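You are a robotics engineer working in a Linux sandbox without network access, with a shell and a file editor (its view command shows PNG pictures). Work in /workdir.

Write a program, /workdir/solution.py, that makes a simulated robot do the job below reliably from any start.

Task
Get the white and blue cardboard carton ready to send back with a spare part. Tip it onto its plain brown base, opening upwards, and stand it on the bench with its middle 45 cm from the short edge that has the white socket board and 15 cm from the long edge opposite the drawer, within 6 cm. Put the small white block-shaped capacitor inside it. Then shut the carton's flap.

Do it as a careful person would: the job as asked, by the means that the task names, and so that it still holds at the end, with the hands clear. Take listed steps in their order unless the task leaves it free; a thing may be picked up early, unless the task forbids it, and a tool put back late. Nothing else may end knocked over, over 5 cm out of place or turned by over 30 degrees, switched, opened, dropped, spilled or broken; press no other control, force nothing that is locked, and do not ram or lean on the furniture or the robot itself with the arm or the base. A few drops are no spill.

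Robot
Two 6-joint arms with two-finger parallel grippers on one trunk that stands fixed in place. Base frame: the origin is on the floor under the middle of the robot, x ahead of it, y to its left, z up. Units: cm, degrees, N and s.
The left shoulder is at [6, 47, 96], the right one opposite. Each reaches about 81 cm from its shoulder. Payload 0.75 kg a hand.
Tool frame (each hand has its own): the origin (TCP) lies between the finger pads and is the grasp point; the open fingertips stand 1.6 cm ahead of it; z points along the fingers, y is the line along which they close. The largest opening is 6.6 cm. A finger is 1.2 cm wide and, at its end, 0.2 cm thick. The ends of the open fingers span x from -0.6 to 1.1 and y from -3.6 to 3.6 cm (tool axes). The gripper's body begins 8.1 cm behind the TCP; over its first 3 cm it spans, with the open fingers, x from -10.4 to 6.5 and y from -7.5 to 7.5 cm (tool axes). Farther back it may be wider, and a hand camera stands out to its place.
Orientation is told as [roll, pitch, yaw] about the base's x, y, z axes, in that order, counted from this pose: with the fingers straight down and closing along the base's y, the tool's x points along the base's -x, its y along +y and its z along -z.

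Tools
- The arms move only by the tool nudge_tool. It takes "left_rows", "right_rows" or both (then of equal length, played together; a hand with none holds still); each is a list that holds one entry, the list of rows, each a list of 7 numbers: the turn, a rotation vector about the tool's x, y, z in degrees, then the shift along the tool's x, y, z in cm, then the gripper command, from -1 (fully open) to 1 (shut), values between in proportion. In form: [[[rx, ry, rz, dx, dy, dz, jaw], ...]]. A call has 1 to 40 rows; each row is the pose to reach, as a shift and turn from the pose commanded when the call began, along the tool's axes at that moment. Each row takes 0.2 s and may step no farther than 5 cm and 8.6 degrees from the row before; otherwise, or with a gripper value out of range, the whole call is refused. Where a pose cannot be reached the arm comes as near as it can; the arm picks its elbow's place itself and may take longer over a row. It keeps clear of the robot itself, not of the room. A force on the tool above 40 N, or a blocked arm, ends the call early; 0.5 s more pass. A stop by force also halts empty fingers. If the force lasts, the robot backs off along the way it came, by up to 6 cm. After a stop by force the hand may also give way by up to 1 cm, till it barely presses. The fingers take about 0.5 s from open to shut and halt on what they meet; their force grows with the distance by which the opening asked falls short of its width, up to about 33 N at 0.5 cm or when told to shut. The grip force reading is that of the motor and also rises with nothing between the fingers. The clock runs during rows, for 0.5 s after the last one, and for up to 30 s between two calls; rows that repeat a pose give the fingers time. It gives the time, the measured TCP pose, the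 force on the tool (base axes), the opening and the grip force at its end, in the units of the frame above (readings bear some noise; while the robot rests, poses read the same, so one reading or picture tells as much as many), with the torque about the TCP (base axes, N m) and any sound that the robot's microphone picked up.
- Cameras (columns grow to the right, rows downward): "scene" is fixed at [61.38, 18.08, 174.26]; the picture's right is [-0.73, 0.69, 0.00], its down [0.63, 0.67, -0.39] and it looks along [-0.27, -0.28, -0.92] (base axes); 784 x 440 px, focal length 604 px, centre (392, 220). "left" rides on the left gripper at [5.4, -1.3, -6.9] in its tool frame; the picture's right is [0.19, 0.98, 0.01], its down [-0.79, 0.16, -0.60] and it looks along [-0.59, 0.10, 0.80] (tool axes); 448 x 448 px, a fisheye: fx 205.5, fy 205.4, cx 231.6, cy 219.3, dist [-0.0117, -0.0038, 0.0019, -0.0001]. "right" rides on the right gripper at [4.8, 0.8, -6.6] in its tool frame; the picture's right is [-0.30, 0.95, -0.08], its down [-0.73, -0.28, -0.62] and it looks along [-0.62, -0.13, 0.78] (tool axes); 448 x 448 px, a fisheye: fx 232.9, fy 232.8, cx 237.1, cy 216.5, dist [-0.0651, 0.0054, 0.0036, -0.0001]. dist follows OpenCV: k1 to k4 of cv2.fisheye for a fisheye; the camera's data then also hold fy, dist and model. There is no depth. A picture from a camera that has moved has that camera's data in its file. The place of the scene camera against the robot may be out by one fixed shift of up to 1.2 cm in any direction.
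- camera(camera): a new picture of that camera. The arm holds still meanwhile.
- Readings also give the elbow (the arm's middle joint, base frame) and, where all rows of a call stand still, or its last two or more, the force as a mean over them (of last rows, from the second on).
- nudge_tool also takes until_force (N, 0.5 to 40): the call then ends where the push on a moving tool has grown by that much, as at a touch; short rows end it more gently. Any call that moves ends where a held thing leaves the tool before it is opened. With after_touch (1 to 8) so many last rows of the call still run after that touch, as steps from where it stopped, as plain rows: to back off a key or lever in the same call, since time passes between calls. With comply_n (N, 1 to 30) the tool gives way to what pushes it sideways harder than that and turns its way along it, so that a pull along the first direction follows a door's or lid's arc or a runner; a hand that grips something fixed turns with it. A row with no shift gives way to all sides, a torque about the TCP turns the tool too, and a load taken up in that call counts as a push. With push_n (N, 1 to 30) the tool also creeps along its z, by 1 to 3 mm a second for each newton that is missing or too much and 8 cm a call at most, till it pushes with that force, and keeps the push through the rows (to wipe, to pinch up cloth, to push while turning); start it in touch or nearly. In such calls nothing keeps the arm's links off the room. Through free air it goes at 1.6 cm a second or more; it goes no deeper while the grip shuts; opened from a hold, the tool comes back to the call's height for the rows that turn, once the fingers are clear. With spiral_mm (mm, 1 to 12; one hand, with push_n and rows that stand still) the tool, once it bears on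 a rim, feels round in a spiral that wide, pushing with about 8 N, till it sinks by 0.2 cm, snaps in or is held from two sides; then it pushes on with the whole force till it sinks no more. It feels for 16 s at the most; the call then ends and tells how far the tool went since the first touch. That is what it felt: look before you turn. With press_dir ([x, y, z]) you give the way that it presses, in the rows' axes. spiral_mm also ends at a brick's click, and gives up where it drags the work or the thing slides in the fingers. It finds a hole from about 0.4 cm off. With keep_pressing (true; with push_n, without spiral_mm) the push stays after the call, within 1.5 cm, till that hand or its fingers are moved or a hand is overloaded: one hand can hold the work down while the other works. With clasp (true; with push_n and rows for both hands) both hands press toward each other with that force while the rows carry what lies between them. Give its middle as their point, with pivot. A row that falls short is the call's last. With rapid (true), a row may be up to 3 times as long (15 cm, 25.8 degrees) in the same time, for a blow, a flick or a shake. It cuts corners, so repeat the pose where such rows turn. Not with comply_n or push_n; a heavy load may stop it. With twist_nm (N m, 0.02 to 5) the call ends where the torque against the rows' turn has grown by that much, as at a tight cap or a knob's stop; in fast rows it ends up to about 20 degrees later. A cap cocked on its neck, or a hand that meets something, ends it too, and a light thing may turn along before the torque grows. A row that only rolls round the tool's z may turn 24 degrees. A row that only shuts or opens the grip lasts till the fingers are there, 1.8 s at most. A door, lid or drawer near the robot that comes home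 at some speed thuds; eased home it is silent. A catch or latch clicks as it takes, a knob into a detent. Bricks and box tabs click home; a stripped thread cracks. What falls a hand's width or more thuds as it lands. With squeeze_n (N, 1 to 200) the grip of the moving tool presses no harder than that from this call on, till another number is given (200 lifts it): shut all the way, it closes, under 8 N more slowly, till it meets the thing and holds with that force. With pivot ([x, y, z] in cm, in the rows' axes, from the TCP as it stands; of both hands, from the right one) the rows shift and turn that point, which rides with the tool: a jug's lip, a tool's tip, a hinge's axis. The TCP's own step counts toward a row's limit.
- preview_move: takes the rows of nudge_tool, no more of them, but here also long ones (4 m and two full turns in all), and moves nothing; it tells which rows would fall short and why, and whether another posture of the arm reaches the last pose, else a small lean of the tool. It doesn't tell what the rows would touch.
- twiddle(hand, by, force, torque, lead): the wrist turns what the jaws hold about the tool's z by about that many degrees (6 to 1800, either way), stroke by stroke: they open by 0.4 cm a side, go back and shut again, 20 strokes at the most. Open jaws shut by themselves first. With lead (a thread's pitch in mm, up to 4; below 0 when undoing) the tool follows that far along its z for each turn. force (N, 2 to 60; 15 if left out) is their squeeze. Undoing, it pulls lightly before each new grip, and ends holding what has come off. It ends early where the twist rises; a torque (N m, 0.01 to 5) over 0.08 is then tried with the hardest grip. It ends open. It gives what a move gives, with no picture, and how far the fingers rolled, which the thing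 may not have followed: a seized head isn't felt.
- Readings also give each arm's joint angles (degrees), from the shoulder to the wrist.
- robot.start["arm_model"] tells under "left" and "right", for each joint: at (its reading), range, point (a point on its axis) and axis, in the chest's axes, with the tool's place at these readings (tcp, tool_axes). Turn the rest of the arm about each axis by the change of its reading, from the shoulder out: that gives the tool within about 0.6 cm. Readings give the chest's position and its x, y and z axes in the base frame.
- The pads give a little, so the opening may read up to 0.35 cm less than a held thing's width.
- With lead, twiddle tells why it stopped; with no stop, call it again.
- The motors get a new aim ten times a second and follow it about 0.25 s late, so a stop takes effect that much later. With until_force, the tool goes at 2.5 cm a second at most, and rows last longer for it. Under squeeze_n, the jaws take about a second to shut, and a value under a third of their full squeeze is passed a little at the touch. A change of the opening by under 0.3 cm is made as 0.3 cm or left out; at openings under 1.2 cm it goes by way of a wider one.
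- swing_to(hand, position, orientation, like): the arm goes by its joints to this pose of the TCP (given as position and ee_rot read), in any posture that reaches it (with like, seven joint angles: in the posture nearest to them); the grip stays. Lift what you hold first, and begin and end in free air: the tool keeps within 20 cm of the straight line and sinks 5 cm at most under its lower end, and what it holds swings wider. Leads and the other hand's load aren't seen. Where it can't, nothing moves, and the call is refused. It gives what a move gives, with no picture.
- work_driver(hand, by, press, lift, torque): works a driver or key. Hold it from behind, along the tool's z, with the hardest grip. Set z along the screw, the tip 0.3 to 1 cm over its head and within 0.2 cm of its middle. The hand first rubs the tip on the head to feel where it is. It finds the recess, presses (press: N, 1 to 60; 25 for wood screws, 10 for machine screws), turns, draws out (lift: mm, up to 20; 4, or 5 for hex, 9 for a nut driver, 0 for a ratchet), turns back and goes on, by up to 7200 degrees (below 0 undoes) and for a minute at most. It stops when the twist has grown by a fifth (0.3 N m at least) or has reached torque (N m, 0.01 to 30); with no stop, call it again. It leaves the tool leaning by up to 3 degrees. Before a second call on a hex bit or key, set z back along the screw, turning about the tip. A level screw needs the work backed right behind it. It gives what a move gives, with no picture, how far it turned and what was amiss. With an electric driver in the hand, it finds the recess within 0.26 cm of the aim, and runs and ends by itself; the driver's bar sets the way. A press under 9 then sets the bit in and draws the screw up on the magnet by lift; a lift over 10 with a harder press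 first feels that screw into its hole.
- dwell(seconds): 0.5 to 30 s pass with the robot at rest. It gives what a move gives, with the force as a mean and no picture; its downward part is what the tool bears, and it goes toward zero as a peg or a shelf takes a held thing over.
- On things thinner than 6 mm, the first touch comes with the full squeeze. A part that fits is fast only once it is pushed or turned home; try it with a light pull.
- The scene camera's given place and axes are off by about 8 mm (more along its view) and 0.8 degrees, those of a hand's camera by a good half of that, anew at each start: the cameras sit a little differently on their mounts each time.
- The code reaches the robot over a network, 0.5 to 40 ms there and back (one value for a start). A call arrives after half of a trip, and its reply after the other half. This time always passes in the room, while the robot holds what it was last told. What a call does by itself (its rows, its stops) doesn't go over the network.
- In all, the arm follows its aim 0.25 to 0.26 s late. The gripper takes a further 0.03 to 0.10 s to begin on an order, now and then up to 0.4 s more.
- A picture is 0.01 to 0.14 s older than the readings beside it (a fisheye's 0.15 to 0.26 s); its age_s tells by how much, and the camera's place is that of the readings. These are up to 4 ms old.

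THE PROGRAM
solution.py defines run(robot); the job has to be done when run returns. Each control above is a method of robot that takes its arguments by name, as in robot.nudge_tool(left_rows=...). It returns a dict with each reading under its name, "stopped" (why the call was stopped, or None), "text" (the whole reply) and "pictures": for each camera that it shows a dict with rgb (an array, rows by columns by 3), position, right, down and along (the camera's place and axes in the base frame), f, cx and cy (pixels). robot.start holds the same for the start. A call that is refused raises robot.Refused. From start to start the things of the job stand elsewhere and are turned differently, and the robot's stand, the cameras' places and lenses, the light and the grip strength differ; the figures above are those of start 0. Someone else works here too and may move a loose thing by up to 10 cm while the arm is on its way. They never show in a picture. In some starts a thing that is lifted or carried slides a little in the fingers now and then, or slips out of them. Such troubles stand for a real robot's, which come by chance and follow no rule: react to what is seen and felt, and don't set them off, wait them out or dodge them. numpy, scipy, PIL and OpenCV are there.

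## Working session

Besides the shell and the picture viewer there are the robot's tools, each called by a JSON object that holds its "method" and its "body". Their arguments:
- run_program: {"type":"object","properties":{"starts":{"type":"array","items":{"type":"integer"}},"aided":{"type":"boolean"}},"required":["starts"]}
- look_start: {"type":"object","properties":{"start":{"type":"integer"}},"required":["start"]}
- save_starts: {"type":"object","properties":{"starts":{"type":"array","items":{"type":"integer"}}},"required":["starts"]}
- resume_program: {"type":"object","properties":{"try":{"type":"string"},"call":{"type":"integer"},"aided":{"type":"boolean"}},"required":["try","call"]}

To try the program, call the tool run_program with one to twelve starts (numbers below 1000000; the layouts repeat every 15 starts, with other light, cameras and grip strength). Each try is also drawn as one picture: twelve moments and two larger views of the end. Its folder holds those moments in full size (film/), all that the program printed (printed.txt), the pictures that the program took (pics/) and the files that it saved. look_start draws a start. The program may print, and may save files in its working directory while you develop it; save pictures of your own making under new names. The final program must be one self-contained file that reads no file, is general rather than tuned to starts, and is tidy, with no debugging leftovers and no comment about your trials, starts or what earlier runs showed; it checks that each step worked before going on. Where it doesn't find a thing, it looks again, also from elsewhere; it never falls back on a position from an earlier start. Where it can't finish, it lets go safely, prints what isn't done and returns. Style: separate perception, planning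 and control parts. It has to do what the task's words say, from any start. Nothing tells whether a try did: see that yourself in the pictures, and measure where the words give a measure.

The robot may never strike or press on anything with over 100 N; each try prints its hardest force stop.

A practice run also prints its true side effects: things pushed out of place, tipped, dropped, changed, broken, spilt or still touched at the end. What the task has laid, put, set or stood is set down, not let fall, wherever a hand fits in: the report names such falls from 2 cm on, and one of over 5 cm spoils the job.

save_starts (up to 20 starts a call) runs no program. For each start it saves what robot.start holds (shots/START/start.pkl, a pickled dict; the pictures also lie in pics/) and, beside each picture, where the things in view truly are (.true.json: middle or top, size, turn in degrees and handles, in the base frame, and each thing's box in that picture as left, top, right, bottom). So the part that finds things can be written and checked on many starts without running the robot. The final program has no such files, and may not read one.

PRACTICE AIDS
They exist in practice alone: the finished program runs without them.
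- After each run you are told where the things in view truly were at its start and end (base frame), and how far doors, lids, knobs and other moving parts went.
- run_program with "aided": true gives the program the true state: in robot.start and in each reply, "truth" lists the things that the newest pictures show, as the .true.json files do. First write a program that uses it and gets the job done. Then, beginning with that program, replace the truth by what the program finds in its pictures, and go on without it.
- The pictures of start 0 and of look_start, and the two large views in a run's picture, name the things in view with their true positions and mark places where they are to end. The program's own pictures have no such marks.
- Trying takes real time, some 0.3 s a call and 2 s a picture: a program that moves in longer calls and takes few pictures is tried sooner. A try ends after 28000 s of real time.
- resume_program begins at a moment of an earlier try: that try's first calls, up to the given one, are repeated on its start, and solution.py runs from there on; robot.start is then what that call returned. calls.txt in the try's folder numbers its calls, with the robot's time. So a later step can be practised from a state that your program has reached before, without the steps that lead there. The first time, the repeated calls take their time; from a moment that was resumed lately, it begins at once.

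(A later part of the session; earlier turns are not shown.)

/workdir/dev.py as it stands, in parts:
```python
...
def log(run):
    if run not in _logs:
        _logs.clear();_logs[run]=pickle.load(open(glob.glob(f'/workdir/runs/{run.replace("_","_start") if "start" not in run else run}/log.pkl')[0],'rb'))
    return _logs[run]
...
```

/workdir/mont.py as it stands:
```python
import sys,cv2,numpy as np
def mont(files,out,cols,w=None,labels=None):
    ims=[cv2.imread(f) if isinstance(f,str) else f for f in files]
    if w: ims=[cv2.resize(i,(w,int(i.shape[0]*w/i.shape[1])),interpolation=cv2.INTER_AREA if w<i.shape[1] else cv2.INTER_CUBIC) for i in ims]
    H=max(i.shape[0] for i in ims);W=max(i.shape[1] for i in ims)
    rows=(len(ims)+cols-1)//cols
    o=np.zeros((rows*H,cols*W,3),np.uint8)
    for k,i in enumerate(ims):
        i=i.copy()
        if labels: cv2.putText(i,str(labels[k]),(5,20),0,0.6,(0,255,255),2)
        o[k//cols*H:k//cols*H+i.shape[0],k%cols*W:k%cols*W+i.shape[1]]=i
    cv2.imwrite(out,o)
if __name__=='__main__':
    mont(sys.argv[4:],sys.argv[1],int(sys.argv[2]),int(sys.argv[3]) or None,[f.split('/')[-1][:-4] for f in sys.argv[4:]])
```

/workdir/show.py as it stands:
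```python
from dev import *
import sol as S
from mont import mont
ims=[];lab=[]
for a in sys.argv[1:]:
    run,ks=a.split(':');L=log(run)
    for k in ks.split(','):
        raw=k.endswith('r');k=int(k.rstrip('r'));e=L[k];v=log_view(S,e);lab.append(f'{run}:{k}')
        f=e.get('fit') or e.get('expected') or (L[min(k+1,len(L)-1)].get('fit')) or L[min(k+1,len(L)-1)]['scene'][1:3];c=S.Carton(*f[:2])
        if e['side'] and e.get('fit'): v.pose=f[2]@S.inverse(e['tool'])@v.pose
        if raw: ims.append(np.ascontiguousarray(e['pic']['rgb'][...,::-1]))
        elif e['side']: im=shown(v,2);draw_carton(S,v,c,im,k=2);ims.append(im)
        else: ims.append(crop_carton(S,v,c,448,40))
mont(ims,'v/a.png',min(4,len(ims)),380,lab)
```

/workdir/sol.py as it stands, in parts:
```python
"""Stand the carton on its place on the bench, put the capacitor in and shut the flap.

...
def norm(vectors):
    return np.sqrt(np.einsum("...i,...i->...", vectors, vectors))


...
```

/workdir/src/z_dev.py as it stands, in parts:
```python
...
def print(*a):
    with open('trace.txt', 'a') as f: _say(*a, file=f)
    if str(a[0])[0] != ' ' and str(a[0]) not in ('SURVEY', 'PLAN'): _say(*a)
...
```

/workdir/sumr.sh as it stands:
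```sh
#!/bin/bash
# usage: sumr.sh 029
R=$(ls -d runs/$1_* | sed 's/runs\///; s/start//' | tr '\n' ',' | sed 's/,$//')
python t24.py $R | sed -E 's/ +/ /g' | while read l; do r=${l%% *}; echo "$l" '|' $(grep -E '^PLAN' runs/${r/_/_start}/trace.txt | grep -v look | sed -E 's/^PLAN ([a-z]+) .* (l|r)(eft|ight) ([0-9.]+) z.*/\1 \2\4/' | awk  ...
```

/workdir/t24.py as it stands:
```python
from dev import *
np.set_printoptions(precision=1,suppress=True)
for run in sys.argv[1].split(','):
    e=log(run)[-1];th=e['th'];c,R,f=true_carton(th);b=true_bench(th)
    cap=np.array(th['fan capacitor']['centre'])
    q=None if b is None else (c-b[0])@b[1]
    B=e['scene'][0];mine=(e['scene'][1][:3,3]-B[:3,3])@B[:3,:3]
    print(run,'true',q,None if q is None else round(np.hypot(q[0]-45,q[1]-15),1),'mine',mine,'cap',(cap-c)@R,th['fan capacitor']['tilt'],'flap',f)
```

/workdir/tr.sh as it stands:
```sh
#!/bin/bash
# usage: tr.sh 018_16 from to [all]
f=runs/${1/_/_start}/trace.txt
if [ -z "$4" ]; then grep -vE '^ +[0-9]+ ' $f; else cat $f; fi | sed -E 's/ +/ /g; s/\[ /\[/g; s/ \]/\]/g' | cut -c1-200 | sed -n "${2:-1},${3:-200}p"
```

```bash
cd /workdir && ./sumr.sh 035 | cut -c1-150; cat > t36.py <<'E'
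from dev import *
import glob
np.set_printoptions(precision=1,suppress=True)
for d in sorted(sum((glob.glob(f'runs/{r}_start*') for r in sys.argv[1:]),[])):
    run=d[5:].replace('start','');L=log(run);first={};o={}
    for e in L:
        for n,t in e['th'].items():
            if 'centre' not in t or 'carton' in n or 'capacitor' in n: continue
            first.setdefault(n,t);m=np.linalg.norm(np.array(t['centre'])-first[n]['centre'])
            y=abs((t.get('yaw',0)-first[n].get('yaw',0)+180)%360-180)
            if m>0.25 or y>3: o[n]=(round(float(m),1),y)
    if o: print(run,o)
E
python t36.py 028 029 030 031 034 035; ./tr.sh 035_300 1 400 a | grep -B6 -A6 'Setback: stopped' | cut -c1-150
```

```text
035_282 true [47.3 13.3 3.4] 2.9 mine [46.5 13.6 3.5] cap [-0.5 -0.5 -2.4] 0 flap -0.0 | carry l2.0
035_283 true [48.3 13.2 3.5] 3.8 mine [47.1 13.4 3.5] cap [-0.8 0.9 -2.4] 0 flap -0.0 | carry r1.8
035_284 true [46.1 14.5 3.4] 1.2 mine [44.9 15. 3.5] cap [-0.6 -0.8 -2.3] 0 flap -0.0 | carry r1.2 carry r0.8
035_300 true [46. 11.5 3.4] 3.7 mine [45.2 11.6 3.5] cap [-1.4 0.3 -2.3] 0 flap -0.0 | carry r1.1
035_301 true [45.6 15. 3.5] 0.6 mine [45. 15.5 3.5] cap [ 0.1 -0.1 -2.4] 0 flap -0.0 | carry r2.5 carry r1.0
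035_302 true [47.3 12.4 3.4] 3.5 mine [46.3 12.6 3.5] cap [-0.4 -0.7 -2.4] 0 flap -0.0 | carry r1.0
035_303 true [46.6 12. 3.4] 3.4 mine [45.5 12.4 3.5] cap [-2.3 -0.4 -2.3] 0 flap -0.0 | carry r1.4
035_304 true [45.9 14.4 3.5] 1.1 mine [45.3 14.9 3.5] cap [ 0.8 0.7 -2.4] 0 flap -0.0 | carry l1.7
035_305 true [45.7 11.2 3.4] 3.9 mine [45. 11.6 3.5] cap [ 0.5 -0.1 -2.3] 0 flap -0.0 | carry r3.0
035_306 true [45.2 10.1 3.4] 4.9 mine [43.9 10.4 3.5] cap [-2.2 0.1 -2.4] 0 flap -0.0 | carry r4.6
035_307 true [48.2 15.1 3.4] 3.2 mine [46.9 15.2 3.4] cap [-1.4 0.4 -2.4] 0 flap -0.0 | carry r0.6
035_308 true [45.2 14.1 3.4] 0.9 mine [44. 14.2 3.5] cap [ 0.2 -0.4 -2.4] 0 flap -0.0 | carry r1.2
028_210 {'glass fuse': (8.3, 31.0)}
028_211 {'glass fuse': (14.0, 26.0)}
028_213 {'glass fuse': (14.4, 33.0)}
028_214 {'glass fuse': (6.6, 20.0)}
028_215 {'insulating tape': (1.8, 17.0)}
028_216 {'glass fuse': (11.0, 73.0)}
028_218 {'glass fuse': (11.7, 58.0)}
028_221 {'glass fuse': (8.9, 13.0)}
029_220 {'glass fuse': (5.1, 53.0)}
029_222 {'glass fuse': (6.4, 52.0)}
029_223 {'glass fuse': (8.9, 33.0)}
029_225 {'glass fuse': (8.3, 31.0)}
029_228 {'glass fuse': (14.4, 33.0)}
029_229 {'glass fuse': (6.6, 20.0)}
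029_250 {'glass fuse': (5.1, 53.0)}
030_222 {'glass fuse': (6.4, 52.0)}
030_226 {'glass fuse': (14.0, 26.0)}
030_231 {'glass fuse': (10.9, 73.0)}
030_233 {'glass fuse': (11.7, 58.0)}
030_234 {'glass fuse': (11.0, 72.0)}
030_236 {'glass fuse': (8.9, 13.0)}
030_250 {'glass fuse': (5.1, 53.0)}
031_240 {'glass fuse': (8.3, 31.0)}
031_242 {'glass fuse': (5.9, 36.0)}
031_243 {'glass fuse': (14.4, 33.0)}
031_244 {'glass fuse': (6.6, 20.0)}
031_245 {'glass fuse': (10.0, 51.0)}
034_270 {'glass fuse': (8.3, 31.0)}
034_271 {'glass fuse': (14.0, 26.0)}
034_273 {'glass fuse': (14.4, 33.0)}
034_275 {'glass fuse': (10.1, 51.0), 'insulating tape': (1.8, 5.0)}
034_276 {'glass fuse': (11.0, 73.0)}
034_277 {'glass fuse': (9.6, 28.0)}
034_281 {'glass fuse': (8.9, 13.0)}
035_283 {'glass fuse': (8.9, 33.0)}
035_284 {'glass fuse': (5.9, 72.0)}
035_300 {'glass fuse': (8.3, 31.0)}
035_301 {'glass fuse': (14.0, 26.0)}
035_303 {'glass fuse': (14.4, 33.0)}
035_304 {'glass fuse': (6.6, 20.0)}
035_306 {'glass fuse': (11.0, 73.0)}
035_307 {'glass fuse': (9.7, 28.0)}
035_308 {'glass fuse': (11.7, 58.0)}
 94 take_capacitor.ease_off r 2 t 158.0 [49. -9.9 77.5] F [10. 10. -8.] w 5.33 g 0.0 
 95 take_capacitor.grip r 3 t 159.3 [49. -9.9 77.6] F [14. 12. -1.] w 2.33 g 31.8 
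 96 take_capacitor.glide r 6 t 161.1 [48.7 -10.3 80.3] F [-3. -3. -9.] w 2.33 g 31.9 
 drop 1.6
PLAN reach into the carton right 1.6 z [-0.4 -0.4 -0.8]
 97 go.swing r 32 t 163.6 [52.5 -6.8 84.9] F [1. 1. -0.] w 0.0 g 21.9 stopped in row 5 (right hand): the held thing left the tool
Setback: stopped in row 5 (right hand): the held thing left the tool; the commanded pose is now the measured one.
 98 give_up_capacitor.grip r 3 t 165.0 [52.5 -6.7 84.9] F [-5. -4. -1.] w 2.0 g 0.1 
 99 go.swing r 25 t 170.7 [18.7 -47.4 118.8] F [7. 2. 10.] w 2.0 g 0.1 
 cap 28 1.67 True [49.7 -6.6 77.2] [0. 0. 1.] err [-0.6 0.4 -0.1] yaw -2 tilt 0
SURVEY 28 [62.2 -13.5 79.8] tilt 0.6 flap 115.7 | true low 75.1 tilt 0.2 flap 115.2 err [-0.3 0.3 -0.8][-2.2 0.8 1.2] bench 76.3 miss 3.1 cup [7.4 15.
 drop 144.6
 drop 1.6
```

```bash
cd /workdir && python - <<'E'
from dev import *
for run in ('028_215','034_275'):
    last=None
    for k,e in enumerate(log(run)):
        t=e['th'].get('insulating tape')
        if t and (last is None or t['centre']!=last): print(run,k,[w for w in e['who'] if w not in('w','_logview')][-4:],t['centre'],t['yaw'],t['size']);last=t['centre']
E
python show.py 034_275:3,10,12,14; ./tr.sh 034_275 1 400 a | grep -E -A2 'pinch_card' | cut -c1-170 | head
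```

```text
028_215 1 ['do', 'get_bearings', 'check_carton', '_refit'] [65.6, -3.8, 77.5] 106.0 [6.2, 6.2, 1.9]
028_215 10 ['do', 'stand_carton', 'check_hold', '_refit'] [66.9, -5.0, 77.5] 123.0 [6.2, 6.2, 1.9]
034_275 1 ['do', 'get_bearings', 'check_carton', '_refit'] [54.2, -9.2, 77.8] 60.0 [6.2, 6.2, 1.9]
034_275 14 ['do', 'stand_carton', 'check_hold', '_refit'] [56.0, -9.3, 77.8] 65.0 [6.2, 6.2, 1.9]
 31 pinch_card.grip r 3 t 60.5 [37.2 0.1 82.5] F [8. 10. -11.] w 0.6 g 0.0 
 32 pinch_card.grip r 3 t 62.9 [37.2 0. 82.5] F [8. 10. -11.] w 0.31 g 0.0 
 33 pinch_card.grip r 3 t 64.0 [37.2 0. 82.5] F [5. 6. -4.] w 0.01 g 32.0 
 34 stand_carton.glide r 6 t 65.7 [37.1 -1. 85.6] F [10. 12. -11.] w 0.01 g 32.4 
 refit 13 [85. 69. 100. 73. 100. 30.] [46.3 4.2 85.4] tilt 89.2 flap 70.5 | true low 80.0 tilt 89.4 flap 70.4 err [-0.3 -2.2 -1.5][0.9 2.6 0.4] mis [0.9 0.8 -3.3] [0.8 3.
```

View /workdir/v/a.png

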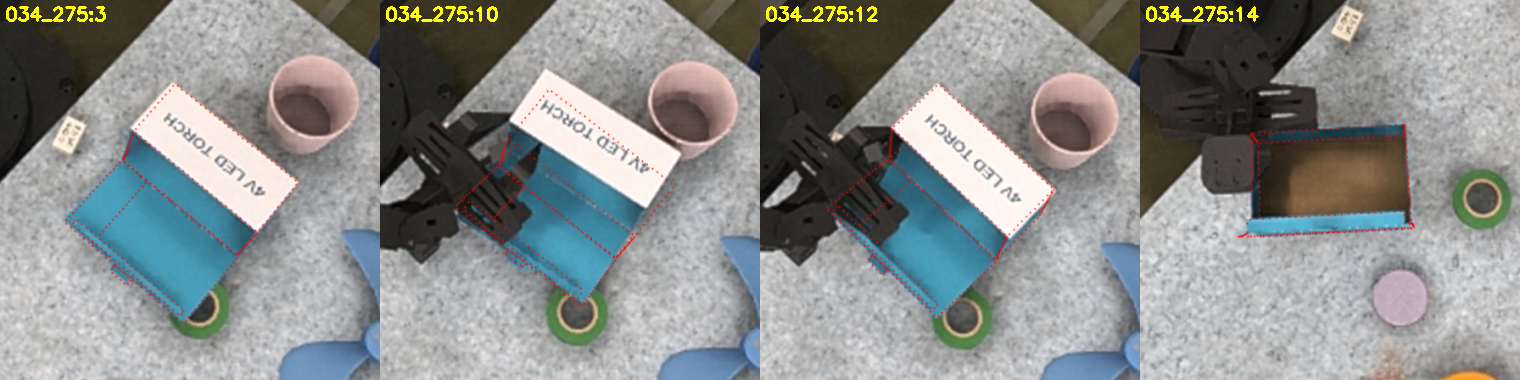

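```bash
cd /workdir && cat build.sh && ./build.sh && cp sol.py solution.py && wc -l solution.py && python -c "import solution; print('ok')" && grep -nE "open\(|pickle|truth|imwrite|np\.save|TODO|debug" solution.py | head
```

```text
#!/bin/bash
cat /workdir/src/[a-y]_*.py > /workdir/sol.py
2151 solution.py
ok
```

```bash
cd /workdir && sed -n 1,520p solution.py
```

```text
"""Stand the carton on its place on the bench, put the capacitor in and shut the flap.

Lengths are in cm and angles in degrees. Poses are 4x4 matrices; most helpers take stacks of them.
All places are told as the scene camera sees them, and each arm learns from its own camera how its
readings differ from that.
"""
from collections import namedtuple
from contextlib import suppress
from dataclasses import dataclass, replace
from itertools import product

import cv2
import numpy as np
from scipy import ndimage
from scipy.spatial.transform import Rotation


# ======================================================================================
# Geometry
# ======================================================================================

X, Y, Z = np.eye(3)


def norm(vectors):
    return np.sqrt(np.einsum("...i,...i->...", vectors, vectors))


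def unit(vectors):
    return vectors / (norm(vectors)[..., None] + 1e-12)


def ramp(value, zero, one):
    return np.clip((value - zero) / (one - zero), 0.0, 1.0)


def shift(offset):
    offset = np.asarray(offset, float)
    pose = np.tile(np.eye(4), offset.shape[:-1] + (1, 1))
    pose[..., :3, 3] = offset
    return pose


def turn(axis, angle=1.0):
    """The turn about an axis through the origin; without an angle, `axis` is a rotation vector."""
    vector = np.asarray(angle, float)[..., None] * axis
    pose = shift(np.zeros(vector.shape))
    matrices = Rotation.from_rotvec(vector.reshape(-1, 3), degrees=True).as_matrix()
    pose[..., :3, :3] = matrices.reshape(vector.shape[:-1] + (3, 3))
    return pose


def inverse(pose):
    return np.linalg.inv(pose)


def origin(pose):
    return pose[..., :3, 3]


def apply(pose, points):
    """Points (n, 3) of a pose's own frame, told in the outer frame."""
    return points @ np.swapaxes(pose[..., :3, :3], -1, -2) + pose[..., None, :3, 3]


def nudged(pose, rotation_vector, offset):
    """The pose turned about its own origin and shifted, both in the outer frame's axes."""
    return shift(origin(pose) + offset) @ turn(rotation_vector) @ shift(-origin(pose)) @ pose


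def difference(start, end):
    """The rotation vector and the offset with which `nudged` takes start to end."""
    matrices = end[..., :3, :3] @ np.swapaxes(start[..., :3, :3], -1, -2)
    vectors = Rotation.from_matrix(matrices.reshape(-1, 3, 3)).as_rotvec(degrees=True)
    return vectors.reshape(matrices.shape[:-1]), origin(end) - origin(start)


def blend(start, end, fraction):
    rotation_vector, offset = difference(start, end)
    return nudged(start, rotation_vector * fraction, offset * fraction)


def backed(pose, distance):
    """The tool pose drawn back along its fingers."""
    return pose @ shift(np.multiply.outer(distance, -Z))


def raised(pose, height):
    return shift(np.multiply.outer(height, Z)) @ pose


def angle_between(first, second):
    return np.degrees(np.arccos(np.clip(np.sum(first * second, -1), -1.0, 1.0)))


def combinations(*choices):
    """One array per argument, together running through all combinations."""
    return np.array(list(product(*choices)), float).T


def box_distance(points, low, high):
    """Distance of points from an axis-aligned box, negative inside."""
    beyond = np.maximum(low - points, points - high)
    return norm(np.maximum(beyond, 0.0)) + np.minimum(beyond.max(-1), 0.0)


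def meets_balls(rays, centres, radii):
    """Whether rays from the origin meet any of the balls."""
    return (rays @ centres.T > np.sqrt(norm(centres) ** 2 - radii ** 2)).any(-1)


def box_corners(half):
    return np.array(list(product((-1, 1), repeat=3))) * half


# ======================================================================================
# What the things and the robot are like
# ======================================================================================

GOAL = np.array([45.0, 15.0, 0.0])      # from the socket board's edge, from the front edge
USUAL_BENCH_HEIGHT = 76.0               # only seeds the search in the first picture

CARTON_HALF = np.array([5.0, 8.0, 3.45])
HINGE = np.array([-5.0, 0.0, 3.5])
FLAP_LENGTH = 10.0
CAPACITOR_HALF = np.array([1.82, 1.18, 0.9])        # x runs with the print on its top
CAPACITOR_LEAD = np.array([[-3.5, -0.6, 0.0], [-3.2, 0.6, 0.0]])

OTHER, TEAL, WHITE, BROWN = range(4)

# A flat piece of card. In the carton's frame x runs from the hinge to the front wall and z from
# the base to the opening; pieces on the flap are told from the hinge, as they lie when it is shut.
Panel = namedtuple("Panel", "on_flap low high paint_below paint_above")
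PANELS = [Panel(on_flap, np.array(low), np.array(high), below, above) for on_flap, low, high, below, above in (
    (False, (-4.9, -7.9, -3.35), (4.9, 7.9, -3.35), BROWN, BROWN),    # base
    (False, (4.9, -7.9, -3.35), (4.9, 7.9, 3.45), TEAL, WHITE),       # front wall
    (False, (-4.9, -7.9, -3.35), (-4.9, 7.9, 3.45), TEAL, TEAL),      # hinge wall
    (False, (-4.9, -7.9, -3.35), (4.9, -7.9, 3.45), TEAL, TEAL),      # end wall
    (False, (-4.9, 7.9, -3.35), (4.9, 7.9, 3.45), TEAL, TEAL),        # end wall
    (True, (0.0, -8.0, 0.0), (10.0, 4.4, 0.0), TEAL, WHITE),          # flap, printed part
    (True, (0.0, 4.4, 0.0), (10.0, 8.0, 0.0), TEAL, TEAL),            # flap, coloured band
    (True, (9.6, -7.2, -1.5), (9.6, 7.2, 0.0), TEAL, TEAL),           # tuck lip
    (True, (10.0, -1.1, 0.0), (10.9, 1.1, 0.0), TEAL, TEAL),          # pull tab
    (True, (1.9, -0.7, 0.01), (8.3, 1.7, 0.01), TEAL, BROWN),         # red emblem, roughly
)]
PAINTS = np.array([paint for panel in PANELS for paint in panel[3:]] + [OTHER])


@dataclass(frozen=True)
class Carton:
    pose: np.ndarray
    flap: float

    @property
    def centre(self):
        return origin(self.pose)

    @property
    def flap_pose(self):
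        return self.pose @ shift(HINGE) @ turn(-Y, self.flap)

    @property
    def tilt(self):
        return angle_between(self.pose[..., :3, 2], Z)

    @property
    def lean(self):
        """By how many degrees, about two axes, the carton is off lying flat on one of its faces."""
        upward = self.pose[2, :3]
        return np.degrees(np.delete(upward, np.argmax(np.abs(upward))))

    @property
    def stands_askew(self):
        return 3.0 < self.tilt < 45.0

    @property
    def corners(self):
        tips = np.array([[FLAP_LENGTH, -CARTON_HALF[1], 0.0], [FLAP_LENGTH, CARTON_HALF[1], 0.0]])
        return np.concatenate([apply(self.pose, box_corners(CARTON_HALF)), apply(self.flap_pose, tips)], -2)

    def distance(self, points):
        """Distance of points from the nearest card."""
        seen_from = [apply(inverse(pose), points) for pose in (self.pose, self.flap_pose)]
        nearest = np.inf
        for panel in PANELS:
            local = seen_from[panel.on_flap]
            nearest = np.minimum(nearest, norm(local - np.clip(local, panel.low, panel.high)))
        return nearest

    def trace(self, eye, rays):
        """The face (an index into PAINTS, -1 for none) that each ray meets first, and how far off."""
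        face = np.full(rays.shape[:-1], -1)
        depth = np.full(rays.shape[:-1], np.inf)
        seen_from = [((eye - origin(pose)) @ pose[:3, :3], rays @ pose[:3, :3])
                     for pose in (self.pose, self.flap_pose)]
        for index, panel in enumerate(PANELS):
            start, way = seen_from[panel.on_flap]
            normal = int(np.argmin(panel.high - panel.low))
            reach = (panel.low[normal] - start[normal]) / (way[..., normal] + 1e-12)
            hit = (reach > 0) & (reach < depth)
            for axis in {0, 1, 2} - {normal}:
                at = start[axis] + reach * way[..., axis]
                hit &= (at >= panel.low[axis]) & (at <= panel.high[axis])
            face[hit] = 2 * index + (start[normal] > panel.low[normal])
            depth[hit] = reach[hit]
        return face, depth


def capacitor_corners(pose):
    return apply(pose, box_corners(CAPACITOR_HALF))


def capacitor_distance(points):
    """Distance from the capacitor's body of points in its own frame."""
    return box_distance(points, -CAPACITOR_HALF, CAPACITOR_HALF)


POINTING_DOWN = turn(Y, 180.0)
FULL_OPENING = 6.6
FINGERTIP = np.array([0.35, 0.0, 1.6])
# Balls that fill one finger: z, the x of each ball, the distance from the pad's plane, radius.
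FINGER_BALLS = ((1.35, (0.0, 0.7), 0.15, 0.3), (0.6, (-0.2, 0.85), 0.42, 0.42), (-0.3, (-0.5, 1.0), 0.68, 0.55),
                (-1.4, (-0.75, 1.15), 1.0, 0.75), (-2.7, (-1.05, 1.25), 1.4, 1.0), (-4.1, (-1.35, 1.7), 1.68, 1.2),
                (-5.5, (-1.55, 1.95), 1.75, 1.2), (-7.0, (-1.1, 1.1), 1.75, 1.2))
# Balls (x, y, z, radius) that fill the fingers' rail, the motor, the side bracket and the wrist.
BODY_BALLS = [(x, y, -8.9, 1.4) for x in (-1.0, 1.0) for y in np.linspace(-6.4, 6.4, 7)] + [
    (-1.2, 0.0, -12.5, 3.5), (-0.8, 0.0, -16.0, 3.6), (-6.0, 0.0, -12.7, 1.8), (-9.5, 0.0, -12.0, 3.1),
    (0.0, 0.0, -20.0, 4.2)]
BRACKET_FOOT = np.array([1.0, 0.0, -9.5])
TRUNK_PLATE = (np.array([-19.0, -61.0, 79.0]), np.array([19.0, 61.0, 83.5]))


class ArmModel:
    """Kinematics and shape of one arm. Postures are six joint angles, signed as for the right arm."""

    LOW = np.array([-170.0, -100.0, 11.3, -175.0, 0.0, -175.0])
    HIGH = np.array([170.0, 70.0, 172.0, 175.0, 126.0, 175.0])
    UPPER_ARM = np.array([6.0, 0.0, 30.0])
    FOREARM = 30.0
    HAND = 19.97
    REACH = 57.7        # of the wrist; with a straighter elbow the joints' friction alone trips the force stop
    PARKED = np.array([0.0, -42.0, 100.0, 0.0, 112.0, 0.0])

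    def __init__(self, side, shoulder, camera_mount):
        self.side = side
        self.shoulder = shoulder
        self.camera_mount = camera_mount
        self.misreading = (np.zeros(3), np.zeros(3))    # the nudge from the tool's read pose to its seen pose

    def as_seen(self, read_pose):
        return nudged(read_pose, *self.misreading)

    def as_read(self, seen_pose):
        return nudged(seen_pose, -self.misreading[0], -self.misreading[1])

    def posture(self, readings):
        angles = np.delete(np.array(readings[self.side + "_joint angles"], float), 2)
        return angles * ((-1, 1, 1, -1, 1, -1) if self.side == "left" else 1)

    def links(self, posture):
        """Poses of the elbow and of the tool."""
        joint = np.moveaxis(posture, -1, 0)
        elbow = shift(self.shoulder) @ turn(Z, joint[0]) @ turn(Y, joint[1]) @ shift(self.UPPER_ARM)
        wrist = elbow @ turn(Y, joint[2]) @ shift(self.FOREARM * Z) @ turn(Z, joint[3]) @ turn(Y, joint[4])
        return elbow, wrist @ turn(Z, joint[5]) @ shift(self.HAND * Z)

    def tool_pose(self, posture):
        return self.links(posture)[1]

    def solve(self, tool):
        """The posture for a tool pose, and the reach that is left over (below 0: out of reach)."""
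        wrist = origin(backed(tool, self.HAND)) - self.shoulder
        span, upper, fore = norm(wrist), norm(self.UPPER_ARM), self.FOREARM
        bend = np.arccos(np.clip((span ** 2 - upper ** 2 - fore ** 2) / (2 * upper * fore), -1, 1))
        lean = (np.arctan2(norm(wrist[..., :2]), wrist[..., 2])
                - np.arctan2(fore * np.sin(bend), upper + fore * np.cos(bend)))
        heading = np.arctan2(wrist[..., 1], wrist[..., 0])
        crank = np.arctan2(self.UPPER_ARM[0], self.UPPER_ARM[2])
        rest = turn(Y, -np.degrees(lean + bend)) @ turn(Z, -np.degrees(heading)) @ tool
        angles = (heading, lean - crank, bend + crank, np.arctan2(rest[..., 1, 2], rest[..., 0, 2]),
                  np.arccos(np.clip(rest[..., 2, 2], -1, 1)), np.arctan2(rest[..., 2, 1], -rest[..., 2, 0]))
        return np.degrees(np.stack(angles, -1)), self.REACH - span

    def within_reach(self, tool):
        """The tool pose, leant about the fingertips as far as it takes to bring the wrist within reach."""
        for _ in range(12):
            lack = -self.solve(tool)[1]
            if lack < 0.05:
                break
            tip = apply(tool, FINGERTIP[None])[0]
            axis = unit(np.cross(tool[:3, 2], tip - self.shoulder))
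            tool = shift(tip) @ turn(axis, min(2.7 * lack, 8.0)) @ shift(-tip) @ tool
        return tool

    def hand_balls(self, opening):
        """Centres (tool frame) and radii of balls that fill the hand, from the fingertips back."""
        balls = [(x, sign * (opening / 2 + out), z, radius)
                 for z, xs, out, radius in FINGER_BALLS for x in xs for sign in (-1, 1)]
        camera = origin(backed(self.camera_mount, 1.2))
        bracket = [(*(camera + part * (BRACKET_FOOT - camera)), 1.3) for part in (0.66, 0.33)]
        balls = np.array(balls + BODY_BALLS + bracket + [(*camera, 1.5)])
        return balls[:, :3], balls[:, 3]

    def arm_balls(self, posture):
        """Centres and radii of balls that fill the upper arm and the forearm."""
        elbow, tool = self.links(posture)
        elbow, wrist = origin(elbow), origin(backed(tool, self.HAND))
        centres = [start + (end - start) * fraction for start, end in ((self.shoulder, elbow), (elbow, wrist))
                   for fraction in np.linspace(0.2, 1.0, 6)]
        return np.stack(centres, -2), np.full(len(centres), 4.2)


# ======================================================================================
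# Perception: pictures
# ======================================================================================

def camera_pose(picture):
    pose = shift(picture["position"])
    axes = np.column_stack([picture["right"], picture["down"], picture["along"]])
    pose[:3, :3] = Rotation.from_matrix(axes).as_matrix()
    return pose


def blurred(image, sigma):
    return cv2.GaussianBlur(image.astype(np.float32), (0, 0), sigma)


def sample(image, pixels, outside=0.0):
    """The image's values at an array (rows, columns, 2) of pixel positions."""
    pixels = np.clip(pixels, -1e4, 1e4).astype(np.float32)
    return cv2.remap(image, pixels[..., 0], pixels[..., 1], cv2.INTER_LINEAR, borderValue=outside)


def disc(radius):
    return cv2.getStructuringElement(cv2.MORPH_ELLIPSE, (2 * radius + 1, 2 * radius + 1))


def opened(mask, radius):
    return cv2.morphologyEx(mask.astype(np.uint8), cv2.MORPH_OPEN, disc(radius)) > 0


def closed(mask, radius):
    return cv2.morphologyEx(mask.astype(np.uint8), cv2.MORPH_CLOSE, disc(radius)) > 0


def grown(mask, radius):
    return cv2.dilate(mask.astype(np.uint8), disc(radius)) > 0


class View:
    """A picture with its lens and pose. Colours are scaled so that the bench top is about (1, 1, 1);
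    `focus` is a point on it, if one is known."""

    FISHEYE_FIELD = 64.0

    def __init__(self, picture, focus=None, pose=None):
        self.pose = camera_pose(picture) if pose is None else pose
        self.focal = np.array([picture["f"], picture.get("fy", picture["f"])], float)
        self.middle = np.array([picture["cx"], picture["cy"]], float) - 0.5
        self.is_close = picture.get("model") == "fisheye"       # as the hands' cameras are
        self.distortion = np.array(picture["dist"], float) if self.is_close else None
        self.coarseness = 2.5 if self.is_close else 1.0         # close-ups show the model's flaws larger
        rgb = np.asarray(picture["rgb"], np.float32)
        self.blind = np.zeros(rgb.shape[:2], np.float32)
        if self.is_close:
            self.hide(lambda rays: angle_between(rays, self.pose[:3, 2]) > self.FISHEYE_FIELD)
        nearby = True if focus is None else norm(self.on_level(self.pixel_grid(1), focus[2]) - focus) < 25
        self.clipped = (rgb.max(2) > 251).astype(np.float32)
        self.colour = rgb / self._bench_colour(rgb, nearby)
        self.paint = self._paint_likelihoods(blurred(rgb[..., 0], 0.6) < 245)

    @staticmethod
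    def _bench_colour(rgb, nearby):
        smooth = blurred(rgb, 1.5)
        darkest, brightest = smooth.min(2), smooth.max(2)
        bright = (darkest > 0.6 * np.percentile(darkest, 98)) & (darkest > 0.6 * brightest)
        if (bright & nearby).sum() > 1000:
            bright &= nearby
        if not bright.any():
            return np.full(3, 200.0, np.float32)
        grain = blurred(np.abs(rgb - smooth).mean(2), 3.0)
        speckled = bright & (grain >= np.percentile(grain[bright], 40))
        unclipped = speckled & (rgb.max(2) < 250)
        tint = np.median(unit(rgb[unclipped if unclipped.sum() > 300 else speckled] + 1.0), 0)
        return (tint / tint.mean() * np.median(smooth[speckled].mean(1))).astype(np.float32)

    def _paint_likelihoods(self, red_is_true):
        red, green, blue = cv2.split(blurred(self.colour, 0.6))
        brightest = np.maximum(np.maximum(red, green), blue)
        darkest = np.minimum(np.minimum(red, green), blue)
        washed_out = ramp(darkest, 0.65, 0.85) * red_is_true        # glare pales the colours
        teal = ramp((np.minimum(green, blue) - red) / (brightest + 0.03) * (1 + 0.8 * washed_out), 0.12, 0.36)
        teal *= ramp(green / (blue + 0.01), 0.6, 0.75)
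        brown = ramp((red - blue) / (brightest + 0.03), 0.2, 0.38)
        white = np.maximum(ramp(darkest, 0.9, 1.15), self.clipped) * ramp(darkest / (brightest + 0.01), 0.6, 0.75)
        return np.dstack([1 - teal, teal, white, brown]).astype(np.float32)

    def _mask(self, test):
        return cv2.resize(test(self.rays(self.pixel_grid(4))).astype(np.float32), self.blind.shape[::-1])

    def hide(self, test):
        self.blind = np.maximum(self.blind, self._mask(test))

    def hide_behind(self, centres, radii, doubt):
        """Marks as blind what the robot covers; it fills these balls, give or take `doubt`."""
        def covered(margin):
            return self._mask(lambda rays: meets_balls(rays, offsets[apart], np.maximum(radii[apart] + margin, 0)))

        offsets = centres - self.eye
        apart = norm(offsets) > radii + doubt
        dark = (blurred(self.colour, 1.0).max(2) < 0.6) & (self.paint[..., TEAL] < 0.5)
        dark = cv2.dilate(dark.astype(np.float32), np.ones((7, 7), np.uint8))
        self.blind = np.maximum.reduce([self.blind, covered(-doubt), covered(doubt) * dark])

    @property
    def eye(self):
        return origin(self.pose)

    def sees(self, pixels):
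        """Whether pixels lie in the picture and are not marked as blind."""
        return sample(self.blind, pixels, 1.0) < 0.1

    def pixel_grid(self, step):
        height, width = self.blind.shape
        return np.dstack(np.meshgrid(np.arange((step - 1) / 2, width, step), np.arange((step - 1) / 2, height, step)))

    def _stretch(self, angle):
        return 1 + sum(k * angle ** (2 * power + 2) for power, k in enumerate(self.distortion))

    def project(self, points, pose=None):
        pose = self.pose if pose is None else pose
        local = (points - origin(pose)) @ pose[:3, :3]
        if self.distortion is None:
            return self.middle + self.focal * local[..., :2] / np.maximum(local[..., 2:], 1e-3)
        angle = np.minimum(np.arctan2(norm(local[..., :2]), local[..., 2]), 1.6)
        return self.middle + self.focal * unit(local[..., :2]) * (angle * self._stretch(angle))[..., None]

    def rays(self, pixels):
        flat = (pixels - self.middle) / self.focal
        radius = norm(flat)
        angle = np.arctan(radius)
        if self.distortion is not None:
            for _ in range(8):
                angle = np.minimum(radius / self._stretch(angle), 1.6)
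        local = np.concatenate([unit(flat) * np.sin(angle)[..., None], np.cos(angle)[..., None]], -1)
        return local @ self.pose[:3, :3].T

    def on_level(self, pixels, height):
        """Where the pixels' rays meet the level plane at this height."""
        rays = self.rays(pixels)
        return self.eye + rays * (height - self.eye[2]) / np.minimum(rays[..., 2:], -1e-3)


# ======================================================================================
# Perception: the carton
# ======================================================================================

def _edge_samples(spacing=0.6):
    """Points along the outline of each panel, the outline's direction there, and who rides on the flap."""
    points, directions, on_flap = [], [], []
    for panel in PANELS[:-1]:
        size = panel.high - panel.low
        for along, across in product(np.flatnonzero(size), repeat=2):
            if along != across:
                count = max(2, round(size[along] / spacing))
                for step, far in product(range(count), (0, 1)):
                    point = panel.low.copy()
                    point[along] += size[along] * (step + 0.5) / count
                    point[across] += size[across] * far
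                    points.append(point)
                    directions.append(np.eye(3)[along])
                    on_flap.append(panel.on_flap)
    _, distinct = np.unique(np.round(np.column_stack([points, on_flap]), 2), axis=0, return_index=True)
    return np.array(points)[distinct], np.array(directions)[distinct], np.array(on_flap)[distinct]


EDGE_POINTS, EDGE_DIRECTIONS, EDGE_ON_FLAP = _edge_samples()
EDGE_NEIGHBOURS = ((norm(EDGE_POINTS[:, None] - EDGE_POINTS) < 2.0) & (EDGE_ON_FLAP[:, None] == EDGE_ON_FLAP)
                   & (norm(np.cross(EDGE_POINTS[:, None] - EDGE_POINTS, EDGE_DIRECTIONS)) < 0.01))


def edge_points(carton, ahead=0.0):
    points = EDGE_POINTS + ahead * EDGE_DIRECTIONS
    return np.where(EDGE_ON_FLAP[:, None], apply(carton.flap_pose, points), apply(carton.pose, points))


EdgeMatch = namedtuple("EdgeMatch", "index pixel normal weight")


def match_edges(view, carton, window):
    """For the carton's visible edge points, the best fitting picture edge within `window` pixels."""
    points = edge_points(carton)
    pixel = view.project(points)
    tangent = unit(view.project(edge_points(carton, 0.05)) - pixel)
    normal = tangent[:, ::-1] * (1, -1)
    rays = np.stack([unit(points - view.eye), view.rays(pixel - 2 * normal), view.rays(pixel + 2 * normal)])
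    face, depth = carton.trace(view.eye, rays)
    usable = (depth[0] > norm(points - view.eye) - 0.2) & (face[1] != face[2])
    index = np.flatnonzero(usable & view.sees(pixel[None])[0])
    pixel, tangent, normal = pixel[index], tangent[index], normal[index]
    if not len(index):
        return EdgeMatch(index, pixel, normal, np.zeros(0))

    steps = np.arange(-window - 2, window + 2.1, 0.5)
    line = pixel[:, None] + steps[:, None] * normal[:, None]
    colour, paint = (np.mean([sample(image, line + side * tangent[:, None]) for side in (-1.5, 0, 1.5)], 0)
                     for image in (view.colour, view.paint))
    contrast = norm(colour[:, 5:-3] - colour[:, 3:-5]) / (norm(colour).mean(1, keepdims=True) + 0.15)
    strength = contrast / (contrast + 0.08) * view.sees(line[:, 4:-4])
    rows = np.arange(len(index))
    before, after = PAINTS[face[1, index]], PAINTS[face[2, index]]
    lightness = colour.min(2)
    white = ramp(lightness / (lightness.max(1, keepdims=True) + 0.01), 0.8, 0.95)
    paint[..., WHITE] = paint[..., OTHER] * (0.3 + 0.7 * white)
    paint[..., BROWN] = paint[..., OTHER] * (0.4 + 0.6 * paint[..., BROWN])
    paint[..., OTHER] *= 1 - 0.6 * white * ((before == WHITE) | (after == WHITE))[:, None]
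    strength *= paint[rows, :-8, before] * paint[rows, 8:, after]
    is_peak = contrast >= ndimage.maximum_filter1d(contrast, 5, axis=1)
    # Neighbours along one edge vouch for each other, which speckles and print cannot do.
    neighbours = EDGE_NEIGHBOURS[np.ix_(index, index)]
```

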